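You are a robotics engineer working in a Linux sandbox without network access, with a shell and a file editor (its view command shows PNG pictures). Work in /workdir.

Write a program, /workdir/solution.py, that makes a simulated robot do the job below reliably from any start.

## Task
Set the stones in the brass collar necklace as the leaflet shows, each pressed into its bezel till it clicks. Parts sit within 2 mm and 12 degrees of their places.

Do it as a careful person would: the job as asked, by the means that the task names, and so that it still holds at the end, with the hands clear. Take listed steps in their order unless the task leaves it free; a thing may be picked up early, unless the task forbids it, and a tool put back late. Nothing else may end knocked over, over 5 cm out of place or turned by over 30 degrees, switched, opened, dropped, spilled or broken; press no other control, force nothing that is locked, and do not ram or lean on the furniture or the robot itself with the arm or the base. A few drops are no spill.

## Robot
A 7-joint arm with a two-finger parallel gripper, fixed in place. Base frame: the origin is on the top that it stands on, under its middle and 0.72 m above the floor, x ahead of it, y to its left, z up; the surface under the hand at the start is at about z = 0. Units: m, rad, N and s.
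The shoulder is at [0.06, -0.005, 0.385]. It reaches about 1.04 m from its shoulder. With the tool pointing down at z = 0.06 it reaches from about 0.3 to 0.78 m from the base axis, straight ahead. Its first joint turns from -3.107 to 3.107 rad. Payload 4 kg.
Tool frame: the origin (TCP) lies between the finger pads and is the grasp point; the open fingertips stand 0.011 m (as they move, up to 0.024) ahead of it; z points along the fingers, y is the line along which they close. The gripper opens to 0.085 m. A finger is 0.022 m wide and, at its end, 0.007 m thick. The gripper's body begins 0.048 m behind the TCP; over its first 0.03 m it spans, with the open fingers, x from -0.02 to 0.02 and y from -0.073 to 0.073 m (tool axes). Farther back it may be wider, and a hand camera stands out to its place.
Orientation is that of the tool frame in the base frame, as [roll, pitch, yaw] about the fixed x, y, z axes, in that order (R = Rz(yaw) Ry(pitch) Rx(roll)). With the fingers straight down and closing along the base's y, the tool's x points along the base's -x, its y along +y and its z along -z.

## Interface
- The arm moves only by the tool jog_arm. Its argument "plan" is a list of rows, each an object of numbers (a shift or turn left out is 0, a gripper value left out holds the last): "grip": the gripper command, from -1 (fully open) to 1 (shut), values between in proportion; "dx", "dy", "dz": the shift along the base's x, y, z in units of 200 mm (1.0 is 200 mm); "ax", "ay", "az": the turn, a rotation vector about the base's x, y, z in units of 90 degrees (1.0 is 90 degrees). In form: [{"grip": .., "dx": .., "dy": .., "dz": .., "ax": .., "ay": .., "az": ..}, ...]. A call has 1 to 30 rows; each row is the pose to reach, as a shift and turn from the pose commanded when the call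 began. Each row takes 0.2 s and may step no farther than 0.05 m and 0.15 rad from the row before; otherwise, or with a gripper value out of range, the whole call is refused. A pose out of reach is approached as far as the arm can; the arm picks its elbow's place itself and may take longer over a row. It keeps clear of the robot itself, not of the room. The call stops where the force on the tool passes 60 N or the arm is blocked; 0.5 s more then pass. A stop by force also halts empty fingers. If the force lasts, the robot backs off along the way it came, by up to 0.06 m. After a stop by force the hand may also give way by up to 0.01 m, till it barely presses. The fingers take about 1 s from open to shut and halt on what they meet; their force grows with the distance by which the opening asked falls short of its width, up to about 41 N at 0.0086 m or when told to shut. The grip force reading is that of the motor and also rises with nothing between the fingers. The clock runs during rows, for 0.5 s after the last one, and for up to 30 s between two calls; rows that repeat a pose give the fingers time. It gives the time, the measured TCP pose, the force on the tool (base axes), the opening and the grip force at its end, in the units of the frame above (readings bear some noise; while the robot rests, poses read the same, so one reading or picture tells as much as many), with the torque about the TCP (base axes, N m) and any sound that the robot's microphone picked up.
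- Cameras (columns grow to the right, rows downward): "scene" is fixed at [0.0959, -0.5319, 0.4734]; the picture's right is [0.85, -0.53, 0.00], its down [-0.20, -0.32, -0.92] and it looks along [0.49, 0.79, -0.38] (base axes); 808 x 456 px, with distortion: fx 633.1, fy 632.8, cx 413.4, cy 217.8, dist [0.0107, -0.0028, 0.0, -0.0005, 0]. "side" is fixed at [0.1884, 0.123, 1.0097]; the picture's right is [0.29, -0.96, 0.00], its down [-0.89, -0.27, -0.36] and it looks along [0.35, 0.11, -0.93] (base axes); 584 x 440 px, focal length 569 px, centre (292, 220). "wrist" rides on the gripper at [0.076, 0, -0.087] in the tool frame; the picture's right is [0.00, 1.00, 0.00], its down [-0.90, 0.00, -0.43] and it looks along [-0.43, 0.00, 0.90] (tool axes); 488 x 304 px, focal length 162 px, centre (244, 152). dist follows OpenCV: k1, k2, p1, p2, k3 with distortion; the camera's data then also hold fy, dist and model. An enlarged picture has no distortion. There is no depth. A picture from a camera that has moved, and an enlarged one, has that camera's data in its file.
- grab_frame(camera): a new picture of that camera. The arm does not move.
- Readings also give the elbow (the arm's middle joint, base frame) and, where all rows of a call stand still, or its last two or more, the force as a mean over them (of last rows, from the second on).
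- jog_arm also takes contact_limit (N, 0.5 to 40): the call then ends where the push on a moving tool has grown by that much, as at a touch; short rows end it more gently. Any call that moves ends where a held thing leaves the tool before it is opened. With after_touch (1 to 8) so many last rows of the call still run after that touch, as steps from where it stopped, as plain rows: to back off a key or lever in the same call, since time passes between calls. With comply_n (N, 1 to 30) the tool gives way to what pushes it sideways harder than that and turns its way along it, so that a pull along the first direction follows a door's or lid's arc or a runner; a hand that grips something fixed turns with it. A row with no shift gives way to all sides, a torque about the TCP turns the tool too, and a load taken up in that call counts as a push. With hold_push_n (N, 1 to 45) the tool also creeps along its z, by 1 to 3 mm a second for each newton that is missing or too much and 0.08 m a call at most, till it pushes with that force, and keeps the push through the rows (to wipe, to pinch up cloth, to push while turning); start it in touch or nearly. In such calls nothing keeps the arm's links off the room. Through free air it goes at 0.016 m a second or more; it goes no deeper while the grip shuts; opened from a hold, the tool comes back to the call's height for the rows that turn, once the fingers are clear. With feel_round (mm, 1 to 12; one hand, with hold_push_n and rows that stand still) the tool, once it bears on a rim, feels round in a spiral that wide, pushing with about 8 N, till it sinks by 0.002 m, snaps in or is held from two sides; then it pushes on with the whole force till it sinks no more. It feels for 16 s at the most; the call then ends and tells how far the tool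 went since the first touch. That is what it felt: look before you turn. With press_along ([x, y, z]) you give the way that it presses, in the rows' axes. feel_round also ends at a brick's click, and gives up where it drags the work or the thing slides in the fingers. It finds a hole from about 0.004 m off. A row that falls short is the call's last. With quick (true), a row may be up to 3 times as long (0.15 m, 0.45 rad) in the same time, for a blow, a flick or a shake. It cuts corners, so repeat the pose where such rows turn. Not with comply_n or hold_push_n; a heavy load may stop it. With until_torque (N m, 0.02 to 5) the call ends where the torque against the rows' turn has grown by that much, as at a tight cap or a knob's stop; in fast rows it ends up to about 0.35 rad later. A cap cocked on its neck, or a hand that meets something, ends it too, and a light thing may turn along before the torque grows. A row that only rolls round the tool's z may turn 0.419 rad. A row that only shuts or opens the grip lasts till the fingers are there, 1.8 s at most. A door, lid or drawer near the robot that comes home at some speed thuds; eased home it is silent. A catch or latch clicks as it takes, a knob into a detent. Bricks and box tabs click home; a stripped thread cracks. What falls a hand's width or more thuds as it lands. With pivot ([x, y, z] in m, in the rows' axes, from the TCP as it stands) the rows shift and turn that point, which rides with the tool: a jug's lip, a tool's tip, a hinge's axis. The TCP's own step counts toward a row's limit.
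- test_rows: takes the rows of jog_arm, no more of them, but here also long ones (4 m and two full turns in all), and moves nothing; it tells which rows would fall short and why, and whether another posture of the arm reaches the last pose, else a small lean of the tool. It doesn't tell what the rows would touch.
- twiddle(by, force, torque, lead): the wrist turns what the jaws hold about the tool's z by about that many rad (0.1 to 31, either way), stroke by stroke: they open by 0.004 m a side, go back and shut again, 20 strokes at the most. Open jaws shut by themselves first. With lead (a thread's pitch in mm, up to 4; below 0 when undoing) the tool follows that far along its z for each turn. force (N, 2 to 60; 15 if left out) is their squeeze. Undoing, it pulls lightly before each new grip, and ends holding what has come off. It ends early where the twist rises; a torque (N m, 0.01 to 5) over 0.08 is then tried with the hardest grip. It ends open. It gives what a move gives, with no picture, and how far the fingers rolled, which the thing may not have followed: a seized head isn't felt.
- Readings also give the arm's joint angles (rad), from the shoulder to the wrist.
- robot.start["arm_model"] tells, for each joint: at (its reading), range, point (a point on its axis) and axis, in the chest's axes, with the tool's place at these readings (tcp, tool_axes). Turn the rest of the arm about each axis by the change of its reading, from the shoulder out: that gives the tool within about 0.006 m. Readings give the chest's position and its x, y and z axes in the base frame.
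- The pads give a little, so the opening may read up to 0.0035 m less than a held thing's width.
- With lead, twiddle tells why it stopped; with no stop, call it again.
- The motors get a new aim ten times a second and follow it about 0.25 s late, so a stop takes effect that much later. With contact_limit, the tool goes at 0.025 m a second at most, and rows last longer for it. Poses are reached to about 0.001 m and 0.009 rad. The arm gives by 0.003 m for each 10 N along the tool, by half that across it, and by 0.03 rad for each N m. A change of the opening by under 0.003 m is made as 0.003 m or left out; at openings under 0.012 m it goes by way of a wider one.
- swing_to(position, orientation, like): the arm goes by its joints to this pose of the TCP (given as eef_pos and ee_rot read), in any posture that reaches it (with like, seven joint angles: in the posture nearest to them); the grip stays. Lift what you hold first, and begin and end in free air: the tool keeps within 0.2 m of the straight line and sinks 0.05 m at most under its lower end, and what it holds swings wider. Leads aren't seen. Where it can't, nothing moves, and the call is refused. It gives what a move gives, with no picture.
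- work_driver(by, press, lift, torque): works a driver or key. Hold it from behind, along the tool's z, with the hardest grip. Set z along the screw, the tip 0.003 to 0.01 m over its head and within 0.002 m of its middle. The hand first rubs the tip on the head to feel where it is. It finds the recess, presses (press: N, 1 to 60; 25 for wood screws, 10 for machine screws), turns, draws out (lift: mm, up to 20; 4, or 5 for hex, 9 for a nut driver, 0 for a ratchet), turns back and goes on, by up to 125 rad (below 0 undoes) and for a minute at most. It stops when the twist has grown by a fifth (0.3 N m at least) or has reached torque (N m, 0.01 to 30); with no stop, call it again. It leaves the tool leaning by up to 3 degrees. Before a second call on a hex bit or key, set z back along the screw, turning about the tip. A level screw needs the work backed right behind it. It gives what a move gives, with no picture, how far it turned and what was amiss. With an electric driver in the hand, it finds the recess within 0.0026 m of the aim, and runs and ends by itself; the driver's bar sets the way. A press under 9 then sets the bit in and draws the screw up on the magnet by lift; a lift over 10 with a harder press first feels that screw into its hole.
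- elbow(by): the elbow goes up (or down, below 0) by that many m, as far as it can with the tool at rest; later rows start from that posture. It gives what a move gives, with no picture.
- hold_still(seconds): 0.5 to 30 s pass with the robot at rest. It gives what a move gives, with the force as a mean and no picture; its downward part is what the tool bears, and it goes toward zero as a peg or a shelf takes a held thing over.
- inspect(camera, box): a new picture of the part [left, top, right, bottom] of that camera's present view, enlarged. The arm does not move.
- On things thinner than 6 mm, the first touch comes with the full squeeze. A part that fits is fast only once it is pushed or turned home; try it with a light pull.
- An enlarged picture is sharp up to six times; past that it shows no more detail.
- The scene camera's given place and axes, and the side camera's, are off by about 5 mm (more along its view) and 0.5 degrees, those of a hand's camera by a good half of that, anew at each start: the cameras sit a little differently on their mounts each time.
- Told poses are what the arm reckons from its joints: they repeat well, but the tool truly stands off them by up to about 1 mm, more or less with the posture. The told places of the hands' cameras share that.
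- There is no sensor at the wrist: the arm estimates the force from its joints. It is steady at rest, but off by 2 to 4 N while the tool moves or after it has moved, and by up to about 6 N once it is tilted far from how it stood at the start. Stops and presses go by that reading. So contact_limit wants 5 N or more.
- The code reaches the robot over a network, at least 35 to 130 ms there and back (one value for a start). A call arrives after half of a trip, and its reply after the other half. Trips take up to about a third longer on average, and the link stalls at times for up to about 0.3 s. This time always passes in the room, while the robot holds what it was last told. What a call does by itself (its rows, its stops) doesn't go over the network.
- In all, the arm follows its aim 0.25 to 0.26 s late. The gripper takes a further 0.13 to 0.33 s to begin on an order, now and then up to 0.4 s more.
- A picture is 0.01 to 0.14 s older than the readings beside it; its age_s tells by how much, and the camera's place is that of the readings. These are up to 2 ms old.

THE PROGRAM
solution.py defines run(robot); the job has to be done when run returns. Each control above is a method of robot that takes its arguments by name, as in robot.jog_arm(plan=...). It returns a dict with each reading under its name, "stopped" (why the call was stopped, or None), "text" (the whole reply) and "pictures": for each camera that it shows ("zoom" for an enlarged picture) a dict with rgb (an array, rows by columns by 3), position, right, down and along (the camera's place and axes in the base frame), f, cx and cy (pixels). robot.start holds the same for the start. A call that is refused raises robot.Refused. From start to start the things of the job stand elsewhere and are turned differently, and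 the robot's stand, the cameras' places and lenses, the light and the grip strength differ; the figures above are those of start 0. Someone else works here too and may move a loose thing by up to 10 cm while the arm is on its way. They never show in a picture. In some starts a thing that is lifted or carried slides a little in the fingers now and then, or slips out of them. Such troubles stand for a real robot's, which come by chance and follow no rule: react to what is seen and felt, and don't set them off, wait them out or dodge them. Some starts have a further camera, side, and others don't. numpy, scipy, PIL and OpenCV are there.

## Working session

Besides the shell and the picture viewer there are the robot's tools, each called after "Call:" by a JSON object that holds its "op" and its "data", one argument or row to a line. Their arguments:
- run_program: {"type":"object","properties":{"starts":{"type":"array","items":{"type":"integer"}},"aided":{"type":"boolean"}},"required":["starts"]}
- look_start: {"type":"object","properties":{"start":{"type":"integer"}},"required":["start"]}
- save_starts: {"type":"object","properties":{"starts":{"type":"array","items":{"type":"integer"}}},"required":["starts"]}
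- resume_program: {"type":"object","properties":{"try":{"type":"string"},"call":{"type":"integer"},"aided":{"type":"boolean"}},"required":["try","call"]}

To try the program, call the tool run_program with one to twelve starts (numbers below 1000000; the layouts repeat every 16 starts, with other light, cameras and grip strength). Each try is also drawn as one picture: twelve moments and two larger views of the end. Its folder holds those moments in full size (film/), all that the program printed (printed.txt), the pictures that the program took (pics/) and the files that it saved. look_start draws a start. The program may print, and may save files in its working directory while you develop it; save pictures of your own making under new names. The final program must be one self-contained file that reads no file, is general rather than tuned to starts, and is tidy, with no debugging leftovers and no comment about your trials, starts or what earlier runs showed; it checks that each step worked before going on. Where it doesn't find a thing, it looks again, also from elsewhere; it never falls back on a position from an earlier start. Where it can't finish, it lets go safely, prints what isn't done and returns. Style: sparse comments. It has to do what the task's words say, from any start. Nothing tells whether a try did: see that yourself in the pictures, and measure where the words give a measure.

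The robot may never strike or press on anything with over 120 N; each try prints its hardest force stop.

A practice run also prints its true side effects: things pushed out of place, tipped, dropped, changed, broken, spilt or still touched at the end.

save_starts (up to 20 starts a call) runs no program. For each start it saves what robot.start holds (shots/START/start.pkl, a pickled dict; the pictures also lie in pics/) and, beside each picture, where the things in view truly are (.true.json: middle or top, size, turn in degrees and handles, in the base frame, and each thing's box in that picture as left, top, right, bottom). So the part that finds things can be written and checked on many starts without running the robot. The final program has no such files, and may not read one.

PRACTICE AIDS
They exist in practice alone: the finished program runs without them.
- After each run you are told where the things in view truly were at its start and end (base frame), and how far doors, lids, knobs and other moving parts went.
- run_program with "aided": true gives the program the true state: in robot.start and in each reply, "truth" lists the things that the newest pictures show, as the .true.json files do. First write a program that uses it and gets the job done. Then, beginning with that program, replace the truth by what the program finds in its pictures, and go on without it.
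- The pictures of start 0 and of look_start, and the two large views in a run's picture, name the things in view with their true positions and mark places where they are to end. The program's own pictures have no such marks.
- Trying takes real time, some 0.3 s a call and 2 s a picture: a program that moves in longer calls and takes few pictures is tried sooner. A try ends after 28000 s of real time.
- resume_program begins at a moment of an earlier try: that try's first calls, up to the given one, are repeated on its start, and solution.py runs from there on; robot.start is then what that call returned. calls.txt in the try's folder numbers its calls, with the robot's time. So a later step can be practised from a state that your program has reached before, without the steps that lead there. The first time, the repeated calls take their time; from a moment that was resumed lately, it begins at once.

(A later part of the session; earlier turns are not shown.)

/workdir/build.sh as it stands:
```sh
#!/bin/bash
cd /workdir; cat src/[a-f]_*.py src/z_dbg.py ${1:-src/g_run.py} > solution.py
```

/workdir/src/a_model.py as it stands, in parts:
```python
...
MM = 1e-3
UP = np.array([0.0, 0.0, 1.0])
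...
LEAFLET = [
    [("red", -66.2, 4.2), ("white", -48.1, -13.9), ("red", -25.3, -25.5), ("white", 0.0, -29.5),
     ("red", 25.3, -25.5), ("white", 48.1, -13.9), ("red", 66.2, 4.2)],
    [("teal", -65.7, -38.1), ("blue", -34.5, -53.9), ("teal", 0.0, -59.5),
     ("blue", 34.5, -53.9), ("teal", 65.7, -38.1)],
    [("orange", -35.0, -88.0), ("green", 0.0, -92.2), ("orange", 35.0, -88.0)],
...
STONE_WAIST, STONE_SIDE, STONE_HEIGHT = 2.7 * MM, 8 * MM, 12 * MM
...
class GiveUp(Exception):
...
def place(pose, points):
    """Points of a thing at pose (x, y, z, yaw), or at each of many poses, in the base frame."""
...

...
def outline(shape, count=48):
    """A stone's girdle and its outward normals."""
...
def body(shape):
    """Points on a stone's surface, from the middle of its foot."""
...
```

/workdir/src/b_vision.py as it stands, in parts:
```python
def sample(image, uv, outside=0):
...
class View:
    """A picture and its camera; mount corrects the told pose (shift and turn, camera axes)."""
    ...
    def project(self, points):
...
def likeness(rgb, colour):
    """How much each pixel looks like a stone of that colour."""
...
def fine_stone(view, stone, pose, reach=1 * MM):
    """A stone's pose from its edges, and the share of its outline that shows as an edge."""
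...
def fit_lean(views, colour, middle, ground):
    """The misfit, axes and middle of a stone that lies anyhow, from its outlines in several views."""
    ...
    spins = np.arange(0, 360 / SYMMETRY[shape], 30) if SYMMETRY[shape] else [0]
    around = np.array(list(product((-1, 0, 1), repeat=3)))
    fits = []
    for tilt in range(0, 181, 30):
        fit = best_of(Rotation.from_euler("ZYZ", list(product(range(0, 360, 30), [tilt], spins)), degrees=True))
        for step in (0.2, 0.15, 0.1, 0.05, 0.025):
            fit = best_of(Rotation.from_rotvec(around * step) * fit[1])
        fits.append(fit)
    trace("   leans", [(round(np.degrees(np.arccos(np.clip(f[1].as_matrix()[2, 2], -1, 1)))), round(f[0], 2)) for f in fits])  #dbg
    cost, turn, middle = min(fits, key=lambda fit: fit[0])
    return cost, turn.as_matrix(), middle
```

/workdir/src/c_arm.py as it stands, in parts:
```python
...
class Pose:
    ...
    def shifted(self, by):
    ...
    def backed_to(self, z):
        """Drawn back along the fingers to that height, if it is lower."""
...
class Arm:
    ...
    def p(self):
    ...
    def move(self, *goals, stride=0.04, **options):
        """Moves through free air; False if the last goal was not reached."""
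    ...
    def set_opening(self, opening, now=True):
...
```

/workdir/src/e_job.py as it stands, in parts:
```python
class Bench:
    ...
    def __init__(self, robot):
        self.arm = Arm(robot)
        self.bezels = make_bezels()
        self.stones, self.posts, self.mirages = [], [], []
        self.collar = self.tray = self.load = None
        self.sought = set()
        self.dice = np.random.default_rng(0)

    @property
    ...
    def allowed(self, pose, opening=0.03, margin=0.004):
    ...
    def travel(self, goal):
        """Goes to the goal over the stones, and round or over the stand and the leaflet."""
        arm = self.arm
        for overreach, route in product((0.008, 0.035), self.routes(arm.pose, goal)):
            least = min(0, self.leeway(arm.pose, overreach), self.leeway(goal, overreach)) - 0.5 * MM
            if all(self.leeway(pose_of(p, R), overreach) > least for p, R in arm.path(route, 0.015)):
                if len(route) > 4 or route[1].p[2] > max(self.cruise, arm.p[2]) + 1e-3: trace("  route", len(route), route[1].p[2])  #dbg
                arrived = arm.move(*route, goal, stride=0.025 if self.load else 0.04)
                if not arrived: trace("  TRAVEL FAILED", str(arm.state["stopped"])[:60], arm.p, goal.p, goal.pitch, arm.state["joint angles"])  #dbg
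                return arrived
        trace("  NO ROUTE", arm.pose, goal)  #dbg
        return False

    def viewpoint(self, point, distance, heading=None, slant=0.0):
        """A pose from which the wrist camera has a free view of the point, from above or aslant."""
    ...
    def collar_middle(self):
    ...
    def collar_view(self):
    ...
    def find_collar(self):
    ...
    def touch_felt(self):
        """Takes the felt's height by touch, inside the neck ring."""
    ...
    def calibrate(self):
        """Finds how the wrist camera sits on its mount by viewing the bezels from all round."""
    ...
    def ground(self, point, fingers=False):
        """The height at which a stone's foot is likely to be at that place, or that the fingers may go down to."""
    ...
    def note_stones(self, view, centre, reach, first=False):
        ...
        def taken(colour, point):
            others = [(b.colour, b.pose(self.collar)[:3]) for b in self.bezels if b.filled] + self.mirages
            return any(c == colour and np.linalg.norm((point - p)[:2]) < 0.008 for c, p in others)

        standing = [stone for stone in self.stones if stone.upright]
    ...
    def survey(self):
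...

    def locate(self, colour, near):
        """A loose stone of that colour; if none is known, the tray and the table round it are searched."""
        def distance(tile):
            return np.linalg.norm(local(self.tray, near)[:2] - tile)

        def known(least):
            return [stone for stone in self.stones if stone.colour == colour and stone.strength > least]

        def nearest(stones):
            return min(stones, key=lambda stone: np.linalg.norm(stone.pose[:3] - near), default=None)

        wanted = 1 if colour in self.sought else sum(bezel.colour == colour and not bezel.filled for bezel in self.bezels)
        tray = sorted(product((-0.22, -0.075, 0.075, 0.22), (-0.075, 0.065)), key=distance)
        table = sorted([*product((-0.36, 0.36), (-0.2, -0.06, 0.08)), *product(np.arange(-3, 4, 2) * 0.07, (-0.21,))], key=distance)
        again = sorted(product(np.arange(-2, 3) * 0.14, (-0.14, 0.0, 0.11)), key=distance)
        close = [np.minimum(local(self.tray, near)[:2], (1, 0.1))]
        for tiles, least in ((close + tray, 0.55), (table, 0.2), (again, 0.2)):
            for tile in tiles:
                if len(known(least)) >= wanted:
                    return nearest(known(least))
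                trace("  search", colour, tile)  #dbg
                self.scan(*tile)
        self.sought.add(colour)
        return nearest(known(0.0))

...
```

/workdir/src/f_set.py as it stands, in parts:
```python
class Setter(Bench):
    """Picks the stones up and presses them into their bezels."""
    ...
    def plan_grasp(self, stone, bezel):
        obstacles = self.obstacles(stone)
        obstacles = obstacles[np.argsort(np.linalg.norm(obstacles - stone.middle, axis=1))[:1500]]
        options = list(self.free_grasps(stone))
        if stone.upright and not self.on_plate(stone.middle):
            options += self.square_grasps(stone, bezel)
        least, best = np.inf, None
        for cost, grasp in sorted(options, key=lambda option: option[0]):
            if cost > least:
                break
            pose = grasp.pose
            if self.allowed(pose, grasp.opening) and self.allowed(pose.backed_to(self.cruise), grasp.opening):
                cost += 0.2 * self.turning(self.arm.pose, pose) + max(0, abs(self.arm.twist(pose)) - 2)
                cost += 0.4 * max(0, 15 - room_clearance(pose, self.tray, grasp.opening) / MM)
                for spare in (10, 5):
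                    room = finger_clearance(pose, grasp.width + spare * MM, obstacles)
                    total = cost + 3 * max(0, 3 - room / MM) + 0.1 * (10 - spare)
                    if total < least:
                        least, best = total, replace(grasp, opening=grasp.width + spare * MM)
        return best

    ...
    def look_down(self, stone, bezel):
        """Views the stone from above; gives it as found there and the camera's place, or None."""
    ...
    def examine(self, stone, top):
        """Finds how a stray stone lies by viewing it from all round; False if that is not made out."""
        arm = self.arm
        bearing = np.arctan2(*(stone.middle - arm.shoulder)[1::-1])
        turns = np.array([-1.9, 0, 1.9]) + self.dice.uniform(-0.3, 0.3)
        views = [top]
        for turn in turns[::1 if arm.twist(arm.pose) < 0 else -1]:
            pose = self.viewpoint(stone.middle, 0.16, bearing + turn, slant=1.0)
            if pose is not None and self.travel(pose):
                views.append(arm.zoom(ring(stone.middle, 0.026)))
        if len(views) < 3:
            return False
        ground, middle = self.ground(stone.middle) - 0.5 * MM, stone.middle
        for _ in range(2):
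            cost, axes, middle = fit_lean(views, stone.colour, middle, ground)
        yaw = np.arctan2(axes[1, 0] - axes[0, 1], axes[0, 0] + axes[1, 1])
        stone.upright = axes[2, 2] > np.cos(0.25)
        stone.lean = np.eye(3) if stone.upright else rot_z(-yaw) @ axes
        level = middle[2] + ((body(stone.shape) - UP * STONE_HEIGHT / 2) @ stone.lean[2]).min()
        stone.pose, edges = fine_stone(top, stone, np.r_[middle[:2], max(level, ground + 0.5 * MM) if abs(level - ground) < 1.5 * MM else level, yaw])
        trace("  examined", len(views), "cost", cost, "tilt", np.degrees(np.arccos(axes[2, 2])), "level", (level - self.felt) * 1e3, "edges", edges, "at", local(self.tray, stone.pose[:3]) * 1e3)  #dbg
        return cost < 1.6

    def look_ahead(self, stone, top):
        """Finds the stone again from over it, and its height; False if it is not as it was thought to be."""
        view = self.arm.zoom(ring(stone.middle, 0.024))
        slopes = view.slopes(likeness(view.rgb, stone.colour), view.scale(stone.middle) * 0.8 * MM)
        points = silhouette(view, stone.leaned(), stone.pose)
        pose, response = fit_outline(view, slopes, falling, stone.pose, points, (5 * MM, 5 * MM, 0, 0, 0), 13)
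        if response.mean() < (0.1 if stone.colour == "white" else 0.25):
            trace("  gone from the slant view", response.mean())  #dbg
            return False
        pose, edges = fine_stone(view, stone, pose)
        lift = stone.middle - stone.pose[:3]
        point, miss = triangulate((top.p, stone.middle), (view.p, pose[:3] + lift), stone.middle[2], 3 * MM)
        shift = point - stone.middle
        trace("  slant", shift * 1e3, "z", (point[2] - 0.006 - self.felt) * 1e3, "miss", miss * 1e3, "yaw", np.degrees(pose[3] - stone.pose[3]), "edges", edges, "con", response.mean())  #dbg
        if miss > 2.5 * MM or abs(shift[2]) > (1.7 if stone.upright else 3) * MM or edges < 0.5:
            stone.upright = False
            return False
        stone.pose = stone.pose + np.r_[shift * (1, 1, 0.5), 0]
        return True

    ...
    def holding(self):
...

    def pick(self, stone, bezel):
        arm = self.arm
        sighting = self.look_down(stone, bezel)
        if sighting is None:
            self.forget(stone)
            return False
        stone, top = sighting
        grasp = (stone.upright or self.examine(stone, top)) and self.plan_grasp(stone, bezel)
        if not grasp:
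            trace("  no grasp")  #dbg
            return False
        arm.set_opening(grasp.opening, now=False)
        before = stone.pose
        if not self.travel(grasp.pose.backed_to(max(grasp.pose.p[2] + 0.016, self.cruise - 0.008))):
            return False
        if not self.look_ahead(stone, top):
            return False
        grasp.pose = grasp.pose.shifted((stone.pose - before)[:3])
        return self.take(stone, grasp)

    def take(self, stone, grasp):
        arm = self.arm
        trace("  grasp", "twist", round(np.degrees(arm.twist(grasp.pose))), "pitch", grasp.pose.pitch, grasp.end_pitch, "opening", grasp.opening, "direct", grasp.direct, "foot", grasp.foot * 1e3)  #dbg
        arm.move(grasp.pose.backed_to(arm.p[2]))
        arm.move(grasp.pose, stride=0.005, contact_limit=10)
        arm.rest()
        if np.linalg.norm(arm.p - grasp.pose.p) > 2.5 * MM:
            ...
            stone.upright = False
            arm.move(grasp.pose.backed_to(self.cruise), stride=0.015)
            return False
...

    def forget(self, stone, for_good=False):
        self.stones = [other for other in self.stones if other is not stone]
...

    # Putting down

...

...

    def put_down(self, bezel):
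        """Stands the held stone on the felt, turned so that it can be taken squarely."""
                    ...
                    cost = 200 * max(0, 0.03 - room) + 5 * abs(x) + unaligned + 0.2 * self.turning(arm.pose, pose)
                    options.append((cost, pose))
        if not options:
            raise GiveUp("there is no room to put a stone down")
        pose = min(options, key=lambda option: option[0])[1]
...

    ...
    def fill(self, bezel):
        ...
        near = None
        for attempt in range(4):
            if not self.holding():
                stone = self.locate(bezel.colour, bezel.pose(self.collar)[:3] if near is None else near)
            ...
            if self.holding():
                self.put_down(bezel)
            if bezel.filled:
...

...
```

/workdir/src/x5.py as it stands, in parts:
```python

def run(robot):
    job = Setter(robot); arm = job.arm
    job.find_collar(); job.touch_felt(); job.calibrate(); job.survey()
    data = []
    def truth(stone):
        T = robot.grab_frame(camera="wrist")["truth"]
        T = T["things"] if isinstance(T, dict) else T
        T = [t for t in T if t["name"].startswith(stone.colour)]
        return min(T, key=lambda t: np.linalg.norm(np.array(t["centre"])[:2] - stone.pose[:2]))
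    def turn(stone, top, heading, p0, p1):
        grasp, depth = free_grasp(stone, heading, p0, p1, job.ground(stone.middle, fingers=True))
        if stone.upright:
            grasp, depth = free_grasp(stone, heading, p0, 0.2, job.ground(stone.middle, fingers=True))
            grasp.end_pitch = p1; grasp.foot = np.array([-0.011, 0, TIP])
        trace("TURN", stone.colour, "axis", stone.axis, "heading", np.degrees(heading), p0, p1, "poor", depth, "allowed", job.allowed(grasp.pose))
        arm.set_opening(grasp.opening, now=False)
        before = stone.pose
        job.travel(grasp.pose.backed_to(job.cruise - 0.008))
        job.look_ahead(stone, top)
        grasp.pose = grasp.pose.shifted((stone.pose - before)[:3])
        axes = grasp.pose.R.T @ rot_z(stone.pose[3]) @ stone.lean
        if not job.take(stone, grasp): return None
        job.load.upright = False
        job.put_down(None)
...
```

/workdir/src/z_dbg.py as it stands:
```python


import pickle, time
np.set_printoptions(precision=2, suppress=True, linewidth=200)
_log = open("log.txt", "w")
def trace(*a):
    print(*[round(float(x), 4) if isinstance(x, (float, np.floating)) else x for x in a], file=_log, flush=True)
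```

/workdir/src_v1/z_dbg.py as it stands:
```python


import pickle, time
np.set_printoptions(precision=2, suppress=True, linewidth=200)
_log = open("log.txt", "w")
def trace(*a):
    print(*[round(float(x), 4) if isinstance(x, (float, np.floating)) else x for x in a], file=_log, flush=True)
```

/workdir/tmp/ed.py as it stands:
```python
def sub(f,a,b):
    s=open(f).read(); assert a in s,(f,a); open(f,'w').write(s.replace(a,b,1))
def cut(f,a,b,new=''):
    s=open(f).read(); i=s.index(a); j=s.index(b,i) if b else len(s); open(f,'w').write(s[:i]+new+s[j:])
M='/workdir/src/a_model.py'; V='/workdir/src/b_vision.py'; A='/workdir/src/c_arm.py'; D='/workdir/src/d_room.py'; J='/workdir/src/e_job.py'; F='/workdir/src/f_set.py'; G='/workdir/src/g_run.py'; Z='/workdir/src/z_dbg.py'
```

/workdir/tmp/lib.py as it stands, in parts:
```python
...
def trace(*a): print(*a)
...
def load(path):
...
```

```bash
cd /workdir/tmp; cat > p2.py <<'EOF'
from ed import *
cut(F,'        level = middle[2] + ((body','        trace("  examined"','''        level = middle[2] + ((body(stone.shape) - UP * STONE_HEIGHT / 2) @ stone.lean[2]).min()
        if abs(level - ground) < 1.5 * MM:
            level = ground
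        stone.pose, edges = fine_stone(top, stone, np.r_[middle[:2], level, yaw])
''')
sub(F,'''        ground, middle = self.ground(stone.middle) - 0.5 * MM, stone.middle
        for _ in range(2):
            cost, axes, middle = fit_lean(views, stone.colour, middle, ground)
''','''        ground, middle = self.ground(stone.middle), stone.middle
        for _ in range(2):
            cost, axes, middle = fit_lean(views, stone.colour, middle, ground - 0.5 * MM)
''')
sub(F,'+ self.dice.uniform(-0.3, 0.3)','+ 0.35 * np.sin(2 * len(self.misses_at(stone)))')
sub(J,'''        self.sought = set()
        self.dice = np.random.default_rng(0)
''','''        self.sought = set()
''')
sub(J,'self.stones, self.posts, self.mirages = [], [], []','self.stones, self.posts, self.misses = [], [], []')
sub(J,'''            others = [(b.colour, b.pose(self.collar)[:3]) for b in self.bezels if b.filled] + self.mirages
            return any(c == colour and np.linalg.norm((point - p)[:2]) < 0.008 for c, p in others)
''','''            return any(bezel.filled and bezel.colour == colour
                       and np.linalg.norm(point[:2] - bezel.pose(self.collar)[:2]) < 0.008 for bezel in self.bezels)
''')
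sub(J,'''    def locate(self''','''    def misses_at(self, stone):
        """The hand's headings at the tries that failed to take a stone from this place."""
        return [heading for point, heading in self.misses if np.linalg.norm((point - stone.pose[:3])[:2]) < 6 * MM]

    def locate(self''')
cut(J,'        def known(least):','        wanted = 1 if','''        def known(least, tries=3):
            return [stone for stone in self.stones if stone.colour == colour and stone.strength > least
                    and len(self.misses_at(stone)) < tries]

        def nearest(stones):
            return min(stones, default=None,
                       key=lambda stone: np.linalg.norm(stone.pose[:3] - near) + 0.2 * len(self.misses_at(stone)))

''')
sub(J,'return nearest(known(0.0))','return nearest(known(0.0, tries=np.inf))')
sub(F,'''        least, best = np.inf, None
''','''        failed = np.array(self.misses_at(stone))
        least, best = np.inf, None
''')
sub(F,'''                for spare in (10, 5):''','''                cost += 3 * np.sum(abs(np.sin(failed - pose.heading)) < 0.2) * (len(failed) > 1)
                for spare in (10, 5):''')
cut(F,'    def pick(self','    def take(self','''    def pick(self, stone, bezel):
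        arm = self.arm
        sighting = self.look_down(stone, bezel)
        if sighting is None:
            self.stones = [other for other in self.stones if other is not stone]
            self.misses.append((stone.pose[:3], np.nan))
            return False
        stone, top = sighting
        grasp = (stone.upright or self.examine(stone, top)) and self.plan_grasp(stone, bezel)
        if not grasp: trace("  no grasp")  #dbg
        if grasp and self.approach(stone, grasp, top) and self.take(stone, grasp):
            return True
        stone.upright = False
        self.misses.append((stone.pose[:3], grasp.pose.heading if grasp else np.nan))
        return False

    def approach(self, stone, grasp, top):
        self.arm.set_opening(grasp.opening, now=False)
        before = stone.pose
        over = grasp.pose.backed_to(max(grasp.pose.p[2] + 0.016, self.cruise - 0.008))
        if not self.travel(over) or not self.look_ahead(stone, top):
            return False
        grasp.pose = grasp.pose.shifted((stone.pose - before)[:3])
        return True

''')
sub(F,'''            stone.upright = False
            return False
        stone.pose = stone.pose + np.r_[shift''','''            return False
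        stone.pose = stone.pose + np.r_[shift''')
sub(F,'''            stone.upright = False
            arm.move(grasp.pose.backed_to(self.cruise), stride=0.015)''','''            arm.move(grasp.pose.backed_to(self.cruise), stride=0.015)''')
cut(F,'    def forget(','    # Putting down')
sub(F,'def put_down(self, bezel):','def put_down(self):')
sub(F,'self.put_down(bezel)','self.put_down()')
sub(F,'''                    options.append((cost, pose))
        if not options:
            raise GiveUp("there is no room''','''                    # A stone that is left on its side has to be taken with the hand leaning the other way.
                    onward = Pose(spot + UP * 0.028, pose.heading, -0.75 * np.sign(pose.pitch))
                    if abs(pose.pitch) > 0.3 and not all(self.allowed(p, margin=0.012) for p in (onward, onward.backed_to(self.cruise))):
                        cost += 10
                    options.append((cost, pose))
        if not options:
            raise GiveUp("there is no room''')
sub(F,'for attempt in range(4):\n            if not self.holding():','for attempt in range(12):\n            if not self.holding():')
open(F,'a').write('''
    def check(self):
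        """Views the collar; a bezel that shows no stone of its colour counts as empty again."""
        self.arm.set_opening(0.03, now=False)
        pose = self.viewpoint(self.collar_middle(), 0.2)
        if pose is None or not self.travel(pose):
            raise GiveUp("the collar could not be viewed")
        view = self.collar_view()
        for bezel in self.bezels:
            face = place(bezel.pose(self.collar), np.vstack([outline(bezel.shape)[0] * k for k in (0.3, 0.6)]) + UP * 0.01)
            alike = sample(likeness(view.rgb, bezel.colour), view.project(face)).mean()
            trace("  check", bezel.colour, bezel.filled, alike)  #dbg
            if bezel.filled and alike < 0.1:
                bezel.filled = bezel.done = False

    def do_step(self, step):
        bezels = [bezel for bezel in self.bezels if bezel.step <= step]
        for _ in range(3):
            for bezel in bezels:
                if not bezel.filled:
                    self.fill(bezel)
            if self.holding():
                self.put_down()
            self.check()
            if all(bezel.filled for bezel in bezels):
                return
        raise GiveUp("a step of the leaflet could not be finished")

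    def withdraw(self):
        arm = self.arm
        if self.holding():
            self.put_down()
        arm.move(arm.pose.backed_to(0.1), stride=0.015)
        if self.tray is not None:
            self.travel(self.viewpoint(self.collar_middle(), 0.32) or arm.pose)
''')
open(G,'w').write('''

def run(robot):
    job = Setter(robot)
    try:
        job.find_collar()
        job.touch_felt()
        job.calibrate()
        job.survey()
        for step in range(len(LEAFLET)):
            job.do_step(step)
    except (GiveUp, robot.Refused) as trouble:
        print("Stopped:", trouble)
    try:
        job.withdraw()
    except (GiveUp, robot.Refused) as trouble:
        print("The hand could not be withdrawn:", trouble)
    for bezel in job.bezels:
        if not bezel.done:
            state = "was not heard to click" if bezel.filled else "is not set"
            print(f"Not done: the {bezel.colour} {bezel.shape} stone at {bezel.at[0] / MM:+.0f} mm {state}.")
    print(f"{sum(bezel.done for bezel in job.bezels)} of {len(job.bezels)} stones clicked home.")
''')
EOF
python3 p2.py; cd ..; ./build.sh; python3 -c "import solution"; rm -f log.txt; cd tmp; python3 - <<'EOF'
exec(open('/workdir/tmp/lib.py').read())
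DATA=[]
for r in sorted(glob.glob('/workdir/runs/*/views.pkl')): DATA+=pickle.load(open(r,'rb'))
for colour,pics,mount,pose,axes,t,felt in DATA:
    views=[View(p,mount) for p in pics]
    m=pose[:3]+UP*0.006
    for _ in range(2):
        c,R,m=fit_lean(views,colour,m,felt-0.0005)
    print(colour,t['tilt'],round(np.degrees(np.arccos(R[2,2]))),c,(m-t['centre'])*1e3)
EOF
```

```text
   leans [(31, np.float64(0.72)), (45, np.float64(0.65)), (44, np.float64(0.65)), (110, np.float64(0.73)), (130, np.float64(0.43)), (130, np.float64(0.44)), (158, np.float64(0.78))]
   leans [(33, np.float64(0.76)), (42, np.float64(0.64)), (42, np.float64(0.64)), (110, np.float64(0.77)), (130, np.float64(0.46)), (130, np.float64(0.46)), (160, np.float64(0.83))]
white 131 130 0.4611759776902754 [-0.39  0.21  1.02]
   leans [(7, np.float64(0.51)), (7, np.float64(0.51)), (65, np.float64(0.72)), (88, np.float64(0.68)), (111, np.float64(0.72)), (179, np.float64(0.28)), (179, np.float64(0.28))]
   leans [(6, np.float64(0.53)), (5, np.float64(0.53)), (65, np.float64(0.72)), (85, np.float64(0.69)), (115, np.float64(0.72)), (179, np.float64(0.28)), (179, np.float64(0.28))]
white 180 179 0.28148987972266304 [0.46 0.31 0.01]
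   leans [(35, np.float64(1.49)), (71, np.float64(1.14)), (88, np.float64(0.69)), (88, np.float64(0.69)), (94, np.float64(0.85)), (109, np.float64(1.18)), (145, np.float64(1.48))]
   leans [(35, np.float64(1.67)), (64, np.float64(1.43)), (91, np.float64(1.05)), (91, np.float64(1.05)), (89, np.float64(1.21)), (109, np.float64(1.42)), (148, np.float64(1.7))]
teal 90 91 1.0471666382710434 [-0.31  0.42  0.26]
   leans [(1, np.float64(0.9)), (1, np.float64(0.9)), (42, np.float64(1.54)), (126, np.float64(1.7)), (133, np.float64(1.5)), (179, np.float64(1.13)), (180, np.float64(1.13))]
   leans [(2, np.float64(0.9)), (1, np.float64(0.9)), (44, np.float64(1.56)), (128, np.float64(1.68)), (134, np.float64(1.51)), (179, np.float64(1.14)), (180, np.float64(1.14))]
orange 0 1 0.9033117398973585 [ 0.24 -0.4   0.32]
   leans [(0, np.float64(0.83)), (1, np.float64(0.83)), (56, np.float64(1.4)), (77, np.float64(1.72)), (124, np.float64(1.35)), (176, np.float64(1.09)), (174, np.float64(1.09))]
   leans [(0, np.float64(0.84)), (1, np.float64(0.85)), (54, np.float64(1.41)), (78, np.float64(1.73)), (126, np.float64(1.35)), (174, np.float64(1.11)), (174, np.float64(1.11))]<stdin>:9: RuntimeWarning: invalid value encountered in arccos
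Traceback (most recent call last):
  File "<stdin>", line 9, in <module>
ValueError: cannot convert float NaN to integer
```

```bash
cd /workdir/tmp; cat > p3.py <<'EOF'
from ed import *
sub(F,'''        ground, middle = self.ground(stone.middle), stone.middle
        for _ in range(2):
            cost, axes, middle = fit_lean(views, stone.colour, middle, ground - 0.5 * MM)
''','''        ground = self.ground(stone.middle)
        first = fit_lean(views, stone.colour, stone.middle, ground - 0.5 * MM)
        cost, axes, middle = min(first, fit_lean(views, stone.colour, first[2], ground - 0.5 * MM), key=lambda fit: fit[0])
''')
sub(V,'round(f[0], 2))','round(float(f[0]), 2))')
sub(F,'np.arccos(axes[2, 2])','np.arccos(min(1, axes[2, 2]))')
EOF
python3 p3.py; cd ..; ./build.sh; python3 -c "import solution"; rm -f log.txt
```

```text
(no output)
```

Call:
{"op": "run_program", "data": {
  "starts": [2,3,5,8,7,11]
}}

```text
start 2: the program ran to its end; ended at 734 s after 655 calls; force stops 0; side effects: none; picture: runs/022_start2/film.png
truly, at the start (base frame, m): red round stone middle [0.581, 0.38, 0.034], turned -135.0 degrees; white round stone middle [0.418, 0.132, 0.034], turned -135.0 degrees; red round stone middle [0.337, 0.136, 0.034], turned -135.0 degrees; white round stone middle [0.704, 0.334, 0.034], turned -135.0 degrees; red round stone middle [0.662, 0.376, 0.034], turned -135.0 degrees; white round stone middle [0.658, 0.457, 0.034], turned -135.0 degrees; red round stone middle [0.421, 0.051, 0.034], turned -135.0 degrees; teal oval stone middle [0.298, 0.097, 0.034], turned -135.0 degrees; blue square stone middle [0.379, 0.093, 0.034], turned -135.0 degrees; teal oval stone middle [0.62, 0.418, 0.034], turned -135.0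 degrees; blue square stone middle [0.743, 0.372, 0.034], turned -135.0 degrees; teal oval stone middle [0.701, 0.415, 0.034], turned -135.0 degrees; orange drop stone middle [0.376, 0.175, 0.034], turned -135.0 degrees; green drop stone middle [0.623, 0.337, 0.034], turned -135.0 degrees; orange drop stone middle [0.34, 0.054, 0.034], turned -135.0 degrees; brass collar middle [0.551, 0.204, 0.027], turned -135.0 degrees
truly, at the end (base frame, m): red round stone middle [0.602, 0.249, 0.031], turned -134.0 degrees; white round stone middle [0.531, 0.226, 0.031], turned -89.0 degrees; red round stone middle [0.507, 0.156, 0.031], turned -165.0 degrees; white round stone middle [0.576, 0.249, 0.031], turned -106.0 degrees; red round stone middle [0.552, 0.241, 0.031], turned -120.0 degrees; white round stone middle [0.507, 0.181, 0.031], turned -135.0 degrees; red round stone middle [0.515, 0.206, 0.031], turned -106.0 degrees; teal oval stone middle [0.478, 0.186, 0.031], turned -135.0 degrees; blue square stone middle [0.489, 0.219, 0.031], turned -135.0 degrees; teal oval stone middle [0.571, 0.279, 0.031], turned -135.0 degrees; blue square stone middle [0.538, 0.268, 0.031], turned 135.0 degrees; teal oval stone middle [0.51, 0.248, 0.031], turned 45.0 degrees; orange drop stone middle [0.514, 0.293, 0.031], turned -135.0 degrees; green drop stone middle [0.486, 0.271, 0.031], turned -135.0 degrees; orange drop stone middle [0.464, 0.243, 0.031], turned -135.0 degrees; brass collar middle [0.552, 0.205, 0.027], turned -135.0 degrees
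15 of 15 stones clicked home.

start 3: the program ran to its end; ended at 753 s after 629 calls; force stops 0; side effects: none; picture: runs/022_start3/film.png
truly, at the start (base frame, m): red round stone middle [0.142, 0.529, 0.034], turned -90.0 degrees; white round stone middle [0.202, 0.239, 0.034], turned -90.0 degrees; red round stone middle [0.142, 0.184, 0.034], turned -90.0 degrees; white round stone middle [0.262, 0.584, 0.034], turned -90.0 degrees; red round stone middle [0.202, 0.584, 0.034], turned -90.0 degrees; white round stone middle [0.142, 0.639, 0.034], turned -90.0 degrees; red round stone middle [0.262, 0.184, 0.034], turned -90.0 degrees; teal oval stone middle [0.142, 0.129, 0.034], turned -90.0 degrees; blue square stone middle [0.202, 0.184, 0.034], turned -90.0 degrees; teal oval stone middle [0.142, 0.584, 0.034], turned -90.0 degrees; blue square stone middle [0.262, 0.639, 0.034], turned -90.0 degrees; teal oval stone middle [0.202, 0.639, 0.034], turned -90.0 degrees; orange drop stone middle [0.142, 0.239, 0.034], turned -90.0 degrees; green drop stone middle [0.202, 0.529, 0.034], turned -90.0 degrees; orange drop stone middle [0.202, 0.129, 0.034], turned -90.0 degrees; collar necklace leaflet middle [0.522, 0.384, 0.133], turned -90.0 degrees
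truly, at the end (base frame, m): red round stone middle [0.25, 0.451, 0.031], turned -60.0 degrees; white round stone middle [0.216, 0.385, 0.031], turned 15.0 degrees; red round stone middle [0.25, 0.319, 0.031], turned -135.0 degrees; white round stone middle [0.231, 0.433, 0.031], turned -75.0 degrees; red round stone middle [0.22, 0.41, 0.031], turned -75.0 degrees; white round stone middle [0.232, 0.337, 0.031], turned -105.0 degrees; red round stone middle [0.22, 0.36, 0.031], turned -76.0 degrees; teal oval stone middle [0.207, 0.319, 0.031], turned -90.0 degrees; blue square stone middle [0.191, 0.35, 0.031], turned -90.0 degrees; teal oval stone middle [0.207, 0.451, 0.031], turned -90.0 degrees; blue square stone middle [0.191, 0.42, 0.031], turned -91.0 degrees; teal oval stone middle [0.186, 0.385, 0.031], turned -91.0 degrees; orange drop stone middle [0.157, 0.42, 0.031], turned -89.0 degrees; green drop stone middle [0.153, 0.385, 0.031], turned -90.0 degrees; orange drop stone middle [0.157, 0.35, 0.031], turned -90.0 degrees; brass collar middle [0.246, 0.385, 0.027], turned -90.0 degrees
15 of 15 stones clicked home.

start 5: the program ran to its end; ended at 740 s after 654 calls; force stops 0; side effects: none; picture: runs/022_start5/film.png
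truly, at the start (base frame, m): red round stone middle [0.475, 0.344, 0.034], turned -135.0 degrees; white round stone middle [0.312, 0.097, 0.034], turned -135.0 degrees; red round stone middle [0.231, 0.1, 0.034], turned -135.0 degrees; white round stone middle [0.598, 0.298, 0.034], turned -135.0 degrees; red round stone middle [0.556, 0.341, 0.034], turned -135.0 degrees; white round stone middle [0.552, 0.422, 0.034], turned -135.0 degrees; red round stone middle [0.315, 0.015, 0.034], turned -135.0 degrees; teal oval stone middle [0.192, 0.061, 0.034], turned -135.0 degrees; blue square stone middle [0.273, 0.058, 0.034], turned -135.0 degrees; teal oval stone middle [0.513, 0.383, 0.034], turned -135.0 degrees; blue square stone middle [0.637, 0.337, 0.034], turned -135.0 degrees; teal oval stone middle [0.595, 0.38, 0.034], turned -135.0 degrees; orange drop stone middle [0.269, 0.139, 0.034], turned -135.0 degrees; green drop stone middle [0.517, 0.302, 0.034], turned -135.0 degrees; orange drop stone middle [0.234, 0.019, 0.034], turned -135.0 degrees; brass collar middle [0.445, 0.169, 0.027], turned -135.0 degrees
truly, at the end (base frame, m): red round stone middle [0.494, 0.215, 0.031], turned -104.0 degrees; white round stone middle [0.424, 0.191, 0.031], turned -44.0 degrees; red round stone middle [0.402, 0.12, 0.031], turned -61.0 degrees; white round stone middle [0.469, 0.215, 0.031], turned -120.0 degrees; red round stone middle [0.444, 0.207, 0.031], turned -119.0 degrees; white round stone middle [0.401, 0.146, 0.031], turned -150.0 degrees; red round stone middle [0.409, 0.17, 0.031], turned -121.0 degrees; teal oval stone middle [0.372, 0.15, 0.031], turned -134.0 degrees; blue square stone middle [0.382, 0.184, 0.031], turned -44.0 degrees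; teal oval stone middle [0.464, 0.244, 0.031], turned -135.0 degrees; blue square stone middle [0.43, 0.233, 0.031], turned -135.0 degrees; teal oval stone middle [0.402, 0.212, 0.031], turned -135.0 degrees; orange drop stone middle [0.406, 0.257, 0.031], turned -135.0 degrees; green drop stone middle [0.379, 0.235, 0.031], turned -135.0 degrees; orange drop stone middle [0.357, 0.207, 0.031], turned -135.0 degrees; brass collar middle [0.446, 0.17, 0.027], turned -134.0 degrees
15 of 15 stones clicked home.

start 8: the program ran to its end; ended at 573 s after 517 calls; force stops 0; side effects: none; picture: runs/022_start8/film.png
truly, at the start (base frame, m): red round stone middle [0.142, 0.529, 0.034], turned -90.0 degrees; white round stone middle [0.202, 0.239, 0.034], turned -90.0 degrees; red round stone middle [0.142, 0.184, 0.034], turned -90.0 degrees; white round stone middle [0.262, 0.584, 0.034], turned -90.0 degrees; red round stone middle [0.202, 0.584, 0.034], turned -90.0 degrees; white round stone middle [0.142, 0.639, 0.034], turned -90.0 degrees; red round stone middle [0.262, 0.184, 0.034], turned -90.0 degrees; teal oval stone middle [0.142, 0.129, 0.034], turned -90.0 degrees; blue square stone middle [0.202, 0.184, 0.034], turned -90.0 degrees; teal oval stone middle [0.142, 0.584, 0.034], turned -90.0 degrees; blue square stone middle [0.262, 0.639, 0.034], turned -90.0 degrees; teal oval stone middle [0.202, 0.639, 0.034], turned -90.0 degrees; orange drop stone middle [0.142, 0.239, 0.034], turned -90.0 degrees; green drop stone middle [0.202, 0.529, 0.034], turned -90.0 degrees; orange drop stone middle [0.202, 0.129, 0.034], turned -90.0 degrees; brass collar middle [0.245, 0.384, 0.027], turned -90.0 degrees
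truly, at the end (base frame, m): red round stone middle [0.249, 0.451, 0.031], turned -59.0 degrees; white round stone middle [0.215, 0.385, 0.031], turned -150.0 degrees; red round stone middle [0.249, 0.318, 0.031], turned -134.0 degrees; white round stone middle [0.231, 0.433, 0.031], turned -75.0 degrees; red round stone middle [0.219, 0.41, 0.031], turned -91.0 degrees; white round stone middle [0.231, 0.336, 0.031], turned -105.0 degrees; red round stone middle [0.219, 0.359, 0.031], turned -105.0 degrees; teal oval stone middle [0.28, 0.384, 0.03], turned -89.0 degrees; blue square stone middle [0.202, 0.184, 0.034], turned -90.0 degrees; teal oval stone middle [0.207, 0.45, 0.031], turned -90.0 degrees; blue square stone middle [0.191, 0.419, 0.031], turned -90.0 degrees; teal oval stone middle [0.185, 0.385, 0.031], turned -90.0 degrees; orange drop stone middle [0.142, 0.239, 0.034], turned -90.0 degrees; green drop stone middle [0.202, 0.529, 0.034], turned -90.0 degrees; orange drop stone middle [0.202, 0.129, 0.034], turned -90.0 degrees; brass collar middle [0.245, 0.385, 0.027], turned -90.0 degrees
Stopped: the collar could not be viewed
Not done: the blue square stone at +34 mm is not set.
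Not done: the teal oval stone at +66 mm is not set.
Not done: the orange drop stone at -35 mm is not set.
Not done: the green drop stone at +0 mm is not set.
Not done: the orange drop stone at +35 mm is not set.
10 of 15 stones clicked home.

start 7: the program ran to its end; ended at 687 s after 621 calls; force stops 0; side effects: none; picture: runs/022_start7/film.png
truly, at the start (base frame, m): red round stone middle [0.545, 0.344, 0.034], turned -135.0 degrees; white round stone middle [0.383, 0.097, 0.034], turned -135.0 degrees; red round stone middle [0.301, 0.1, 0.034], turned -135.0 degrees; white round stone middle [0.669, 0.298, 0.034], turned -135.0 degrees; red round stone middle [0.626, 0.341, 0.034], turned -135.0 degrees; white round stone middle [0.623, 0.422, 0.034], turned -135.0 degrees; red round stone middle [0.386, 0.016, 0.034], turned -135.0 degrees; teal oval stone middle [0.262, 0.062, 0.034], turned -135.0 degrees; blue square stone middle [0.344, 0.058, 0.034], turned -135.0 degrees; teal oval stone middle [0.584, 0.383, 0.034], turned -135.0 degrees; blue square stone middle [0.708, 0.337, 0.034], turned -135.0 degrees; teal oval stone middle [0.665, 0.38, 0.034], turned -135.0 degrees; orange drop stone middle [0.34, 0.139, 0.034], turned -135.0 degrees; green drop stone middle [0.588, 0.302, 0.034], turned -135.0 degrees; orange drop stone middle [0.305, 0.019, 0.034], turned -135.0 degrees; collar necklace leaflet middle [0.733, 0.0, 0.133], turned -136.0 degrees
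truly, at the end (base frame, m): red round stone middle [0.566, 0.214, 0.031], turned -105.0 degrees; white round stone middle [0.495, 0.191, 0.031], turned -75.0 degrees; red round stone middle [0.472, 0.121, 0.031], turned 164.0 degrees; white round stone middle [0.54, 0.214, 0.031], turned -120.0 degrees; red round stone middle [0.516, 0.206, 0.031], turned -120.0 degrees; white round stone middle [0.472, 0.146, 0.031], turned -135.0 degrees; red round stone middle [0.48, 0.171, 0.031], turned -60.0 degrees; teal oval stone middle [0.442, 0.151, 0.031], turned -135.0 degrees; blue square stone middle [0.453, 0.184, 0.031], turned -135.0 degrees; teal oval stone middle [0.536, 0.244, 0.031], turned -135.0 degrees; blue square stone middle [0.502, 0.233, 0.031], turned -135.0 degrees; teal oval stone middle [0.474, 0.213, 0.031], turned -135.0 degrees; orange drop stone middle [0.479, 0.258, 0.031], turned -135.0 degrees; green drop stone middle [0.451, 0.236, 0.031], turned -135.0 degrees; orange drop stone middle [0.429, 0.208, 0.031], turned -135.0 degrees; brass collar middle [0.516, 0.17, 0.027], turned -135.0 degrees
15 of 15 stones clicked home.

start 11: the program ran to its end; ended at 704 s after 611 calls; force stops 0; side effects: none; picture: runs/022_start11/film.png
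truly, at the start (base frame, m): red round stone middle [0.581, 0.309, 0.034], turned -135.0 degrees; white round stone middle [0.418, 0.061, 0.034], turned -135.0 degrees; red round stone middle [0.337, 0.065, 0.034], turned -135.0 degrees; white round stone middle [0.704, 0.263, 0.034], turned -135.0 degrees; red round stone middle [0.662, 0.305, 0.034], turned -135.0 degrees; white round stone middle [0.658, 0.387, 0.034], turned -135.0 degrees; red round stone middle [0.421, -0.02, 0.034], turned -135.0 degrees; teal oval stone middle [0.298, 0.026, 0.034], turned -135.0 degrees; blue square stone middle [0.379, 0.023, 0.034], turned -135.0 degrees; teal oval stone middle [0.619, 0.348, 0.034], turned -135.0 degrees; blue square stone middle [0.743, 0.302, 0.034], turned -135.0 degrees; teal oval stone middle [0.701, 0.344, 0.034], turned -135.0 degrees; orange drop stone middle [0.375, 0.104, 0.034], turned -135.0 degrees; green drop stone middle [0.623, 0.266, 0.034], turned -135.0 degrees; orange drop stone middle [0.34, -0.016, 0.034], turned -135.0 degrees; brass collar middle [0.551, 0.133, 0.027], turned -135.0 degrees
truly, at the end (base frame, m): red round stone middle [0.602, 0.178, 0.031], turned -165.0 degrees; white round stone middle [0.531, 0.155, 0.031], turned -75.0 degrees; red round stone middle [0.508, 0.084, 0.031], turned 180.0 degrees; white round stone middle [0.577, 0.178, 0.031], turned -89.0 degrees; red round stone middle [0.552, 0.17, 0.031], turned -136.0 degrees; white round stone middle [0.508, 0.11, 0.031], turned -135.0 degrees; red round stone middle [0.516, 0.134, 0.031], turned -105.0 degrees; teal oval stone middle [0.479, 0.115, 0.031], turned -135.0 degrees; blue square stone middle [0.489, 0.148, 0.031], turned -135.0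 degrees; teal oval stone middle [0.572, 0.207, 0.031], turned -135.0 degrees; blue square stone middle [0.539, 0.197, 0.031], turned 135.0 degrees; teal oval stone middle [0.51, 0.176, 0.031], turned -135.0 degrees; orange drop stone middle [0.515, 0.221, 0.031], turned -136.0 degrees; green drop stone middle [0.487, 0.2, 0.031], turned -135.0 degrees; orange drop stone middle [0.465, 0.172, 0.031], turned -135.0 degrees; brass collar middle [0.553, 0.134, 0.027], turned -135.0 degrees
15 of 15 stones clicked home.
```

```bash
cd /workdir; python3 tmp/digest.py runs/022_start8 | cut -c1-220 | head -90
```

```text
===== runs/022_start8 15 picks
57 PICK red [-66.2   4.2] attempt 0 ok
91 PICK white [-48.1 -13.9] attempt 0 ok
123 PICK red [-25.3 -25.5] attempt 0 ok
156 PICK white [  0.  -29.5] attempt 0 ok
190 PICK red [ 25.3 -25.5] attempt 0 ok
222 PICK white [ 48.1 -13.9] attempt 0 ok
254 PICK red [66.2 4.2] attempt 0
     top [ 199.62 -102.17 3.8 ] 89.9 edges 1.0 True
     top [ 199.79 -102.44 3.8 ] 89.9 edges 1.0 True
     slant [ 0.15 -0.12 -1.08] z 2.7158 miss 0.1863 yaw 0.0 edges 1.0 con 0.9833
     grasp twist 145 pitch 0.6 0.6 opening 0.024 direct False foot [-10.97 0. 25.08]
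     closed 14.1 of 13.97 foot [-10.83 -0. 25.22] F 40.6
     put down [-0.02 0.16 -1.23] [-0.4, 0.7, 2.1] stopped in row 6: the force on the tool changed by as much as was asked; the command
279 PICK red [66.2  4.2] attempt 1 ok
313 PICK teal [-65.7 -38.1] attempt 0 ok
348 PICK blue [-34.5 -53.9] attempt 0 ok
379 PICK teal [  0.  -59.5] attempt 0 ok
414 PICK blue [ 34.5 -53.9] attempt 0
     > out of reach, approached as far as the arm can: row 8 (row 8: the arm would meet the robot's body; short by 0.002 m and 0.052 r
     TRAVEL FAILED None [0.17 0.28 0.1 ] [0.16 0.25 0.1 ] 0.0 [1.915, 0.93, 1.056, 2.377, 1.752, -0.785, -3.058]
     no top view
     > out of reach, approached as far as the arm can: row 1 (row 1: the arm would meet the robot's body; short by 0.015 m and 0.122 r
     TRAVEL FAILED None [0.17 0.28 0.1 ] [0.16 0.23 0.17] 0.1 [1.915, 0.93, 1.056, 2.377, 1.752, -0.784, -3.06]
     > out of reach, approached as far as the arm can: row 1 (row 1: the arm would meet the robot's body; short by 0.01 m and 0.122 ra
     TRAVEL FAILED None [0.17 0.28 0.1 ] [0.14 0.23 0.17] 0.1 [1.915, 0.93, 1.056, 2.377, 1.752, -0.784, -3.058]
     > out of reach, approached as far as the arm can: row 4 (row 4: the arm would meet the robot's body; short by 0.037 m and 0.017 r
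     TRAVEL FAILED None [0.18 0.23 0.17] [0.1 0.32 0.17] 0.1 [1.888, 1.669, 2.244, 2.447, 2.044, -2.028, -2.63]
     > out of reach, approached as far as the arm can: row 2 (row 2: the arm would meet the robot's body; short by 0.033 m and 0.0 rad
     TRAVEL FAILED None [0.24 0.32 0.17] [0.1 0.47 0.17] 0.1 [1.892, 1.677, 2.094, 2.155, 1.763, -1.965, -2.988]
     > out of reach, approached as far as the arm can: row 1 (row 1: joint 6, 7 at its end (1 is at the shoulder); short by 0.015 m an
     TRAVEL FAILED None [0.24 0.34 0.17] [0.24 0.47 0.17] 0.1 [1.876, 1.733, 2.147, 2.087, 1.712, -2.049, -3.065]
     > out of reach, approached as far as the arm can: row 1 (row 1: joint 6, 7 at its end (1 is at the shoulder); short by 0.037 m an
     TRAVEL FAILED None [0.24 0.34 0.17] [0.1 0.61 0.17] 0.1 [1.88, 1.731, 2.145, 2.084, 1.709, -2.047, -3.061]
     > out of reach, approached as far as the arm can: row 1 (row 1: joint 6, 7 at its end (1 is at the shoulder); short by 0.037 m an
     TRAVEL FAILED None [0.24 0.34 0.17] [0.24 0.61 0.17] 0.1 [1.881, 1.731, 2.143, 2.082, 1.707, -2.047, -3.067]
     > out of reach, approached as far as the arm can: row 10 (row 10: joint 6, 7 at its end (1 is at the shoulder); short by 0.021 m 
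     TRAVEL FAILED None [0.29 0.1 0.17] [0.3 0.09 0.17] 0.1 [1.141, 1.241, 1.639, 2.251, 2.122, -1.6, -2.173]
     > out of reach, approached as far as the arm can: row 8 (row 8: joint 7 at its end (1 is at the shoulder); short by 0.024 m and 0
     TRAVEL FAILED None [0.19 0.36 0.08] [-0.03 0.32 0.17] 0.1 [1.806, 1.578, 1.606, 1.995, 1.604, -1.902, -3.061]
     > out of reach, approached as far as the arm can: row 1 (row 1: joint 7 at its end (1 is at the shoulder); short by 0.036 m and 0
     TRAVEL FAILED None [0.19 0.36 0.08] [-0.03 0.46 0.17] 0.1 [1.808, 1.576, 1.604, 1.997, 1.604, -1.901, -3.061]
     > out of reach, approached as far as the arm can: row 1 (row 1: joint 7 at its end (1 is at the shoulder); short by 0.037 m and 0
     TRAVEL FAILED None [0.19 0.36 0.09] [-0.03 0.6 0.17] 0.1 [1.81, 1.574, 1.606, 1.993, 1.606, -1.901, -3.065]
     > out of reach, approached as far as the arm can: row 1 (row 1: joint 7 at its end (1 is at the shoulder); short by 0.037 m and 0
     TRAVEL FAILED None [0.19 0.37 0.09] [0.13 0.71 0.17] 0.1 [1.822, 1.618, 1.656, 1.993, 1.583, -1.958, -3.061]
     > out of reach, approached as far as the arm can: row 1 (row 1: joint 7 at its end (1 is at the shoulder); short by 0.038 m and 0
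     TRAVEL FAILED None [0.19 0.37 0.09] [0.27 0.71 0.17] 0.1 [1.824, 1.602, 1.641, 1.986, 1.592, -1.937, -3.061]
     > out of reach, approached as far as the arm can: row 1 (row 1: joint 7 at its end (1 is at the shoulder); short by 0.035 m and 0
     TRAVEL FAILED None [0.19 0.37 0.09] [-0.01 0.71 0.17] 0.1 [1.826, 1.557, 1.593, 1.983, 1.613, -1.876, -3.065]
     > out of reach, approached as far as the arm can: row 1 (row 1: the arm would meet the robot's body; short by 0.005 m and 0.017 r
     TRAVEL FAILED None [0.18 0.34 0.11] [0.18 0.25 0.17] 0.1 [1.883, 1.489, 1.621, 2.103, 1.688, -1.782, -3.004]
     > out of reach, approached as far as the arm can: row 2 (row 2: joint 6, 7 at its end (1 is at the shoulder); short by 0.013 m an
     TRAVEL FAILED None [0.19 0.33 0.11] [0.24 0.17 0.17] 0.1 [1.861, 1.691, 1.855, 2.161, 1.655, -2.047, -3.063]
     > out of reach, approached as far as the arm can: row 1 (row 1: joint 6, 7 at its end (1 is at the shoulder); short by 0.024 m an
     TRAVEL FAILED None [0.19 0.33 0.11] [0.06 0.3 0.17] 0.1 [1.859, 1.689, 1.854, 2.159, 1.655, -2.047, -3.063]
     > out of reach, approached as far as the arm can: row 7 (row 7: the arm would meet the robot's body; short by 0.037 m and 0.017 r
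     TRAVEL FAILED None [0.22 0.3 0.17] [0.18 0.4 0.17] 0.1 [1.892, 1.702, 2.164, 2.236, 1.843, -2.051, -2.976]
     > out of reach, approached as far as the arm can: row 1 (row 1: the arm would meet the robot's body; short by 0.033 m and 0.0 rad
     TRAVEL FAILED None [0.21 0.3 0.17] [0.04 0.4 0.17] 0.1 [1.894, 1.7, 2.164, 2.238, 1.841, -2.049, -2.978]
     > out of reach, approached as far as the arm can: row 2 (row 2: joint 6, 7 at its end (1 is at the shoulder); short by 0.033 m an
     TRAVEL FAILED None [0.23 0.32 0.17] [0.29 0.4 0.17] 0.1 [1.869, 1.707, 2.14, 2.15, 1.77, -2.047, -3.06]
     > out of reach, approached as far as the arm can: row 1 (row 1: joint 6, 7 at its end (1 is at the shoulder); short by 0.036 m an
     TRAVEL FAILED None [0.23 0.32 0.17] [0.18 0.54 0.17] 0.1 [1.871, 1.707, 2.14, 2.149, 1.768, -2.047, -3.063]
     > out of reach, approached as far as the arm can: row 1 (row 1: joint 6, 7 at its end (1 is at the shoulder); short by 0.035 m an
     TRAVEL FAILED None [0.23 0.32 0.17] [0.04 0.54 0.17] 0.1 [1.876, 1.703, 2.14, 2.145, 1.768, -2.047, -3.061]
     > out of reach, approached as far as the arm can: row 1 (row 1: joint 6, 7 at its end (1 is at the shoulder); short by 0.035 m an
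     TRAVEL FAILED None [0.23 0.32 0.17] [0.29 0.54 0.17] 0.1 [1.876, 1.703, 2.138, 2.142, 1.765, -2.047, -3.067]
     > out of reach, approached as far as the arm can: row 1 (row 1: joint 6, 7 at its end (1 is at the shoulder); short by 0.039 m an
     TRAVEL FAILED None [0.23 0.33 0.17] [0.18 0.68 0.17] 0.1 [1.874, 1.7, 2.135, 2.142, 1.759, -2.046, -3.061]
     > out of reach, approached as far as the arm can: row 1 (row 1: joint 6, 7 at its end (1 is at the shoulder); short by 0.036 m an
     TRAVEL FAILED None [0.23 0.33 0.17] [0.04 0.68 0.17] 0.1 [1.876, 1.702, 2.135, 2.14, 1.759, -2.046, -3.063]
     > out of reach, approached as far as the arm can: row 1 (row 1: joint 6, 7 at its end (1 is at the shoulder); short by 0.038 m an
     TRAVEL FAILED None [0.23 0.33 0.17] [0.29 0.68 0.17] 0.1 [1.876, 1.7, 2.133, 2.135, 1.758, -2.044, -3.068]
    searches 34   search blue [ 0.2  -0.04]
474 PICK teal [ 65.7 -38.1] attempt 0
     top [ 254.84 -102.37 3.8 ] 178.3 edges 1.0 False
     leans [(4, 0.42), (4, 0.42), (39, 1.32), (121, 1.5), (150, 1.25), (175, 0.69), (174, 0.69)]
     leans [(4, 0.42), (4, 0.42), (52, 1.39), (121, 1.45), (141, 1.4), (174, 0.69), (174, 0.69)]
     examined 3 cost 0.4178 tilt 4.2966 level 3.8 edges 1.0 at [ 254.85 -102.37 3.8 ]
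     slant [ 0.3 -0.47 0.59] z 4.3881 miss 0.5259 yaw 0.1528 edges 0.9643 con 0.5578
     grasp twist -26 pitch -0.6 -0.6 opening 0.028 direct False foot [10.97 0. 25.08]
     closed 18.1 of 17.9615 foot [10.8 -0. 25.35] F 40.5
     put down [ 0.03 -0.28 -1.02] [1.0, -1.4, 3.1] stopped in row 6: the force on the tool changed by as much as was asked; the comman
503 PICK teal [ 65.7 -38.1] attempt 1
     top [ 0.42 34.33 0. ] -149.4 edges 1.0 True
     slant [ 0.01 -0.04 -0.65] z -0.6504 miss 0.0404 yaw 0.0917 edges 1.0 con 0.9488
     grasp twist -30 pitch 0.0 0.0 opening 0.028 direct True foot [ 0. 0. 28.2]
     closed 18.1 of 17.9615 foot [ 0.26 0. 28.52] F 41.0
     held [ 0.05 -0.05 0. ] 1.4 edges 0.9464
```

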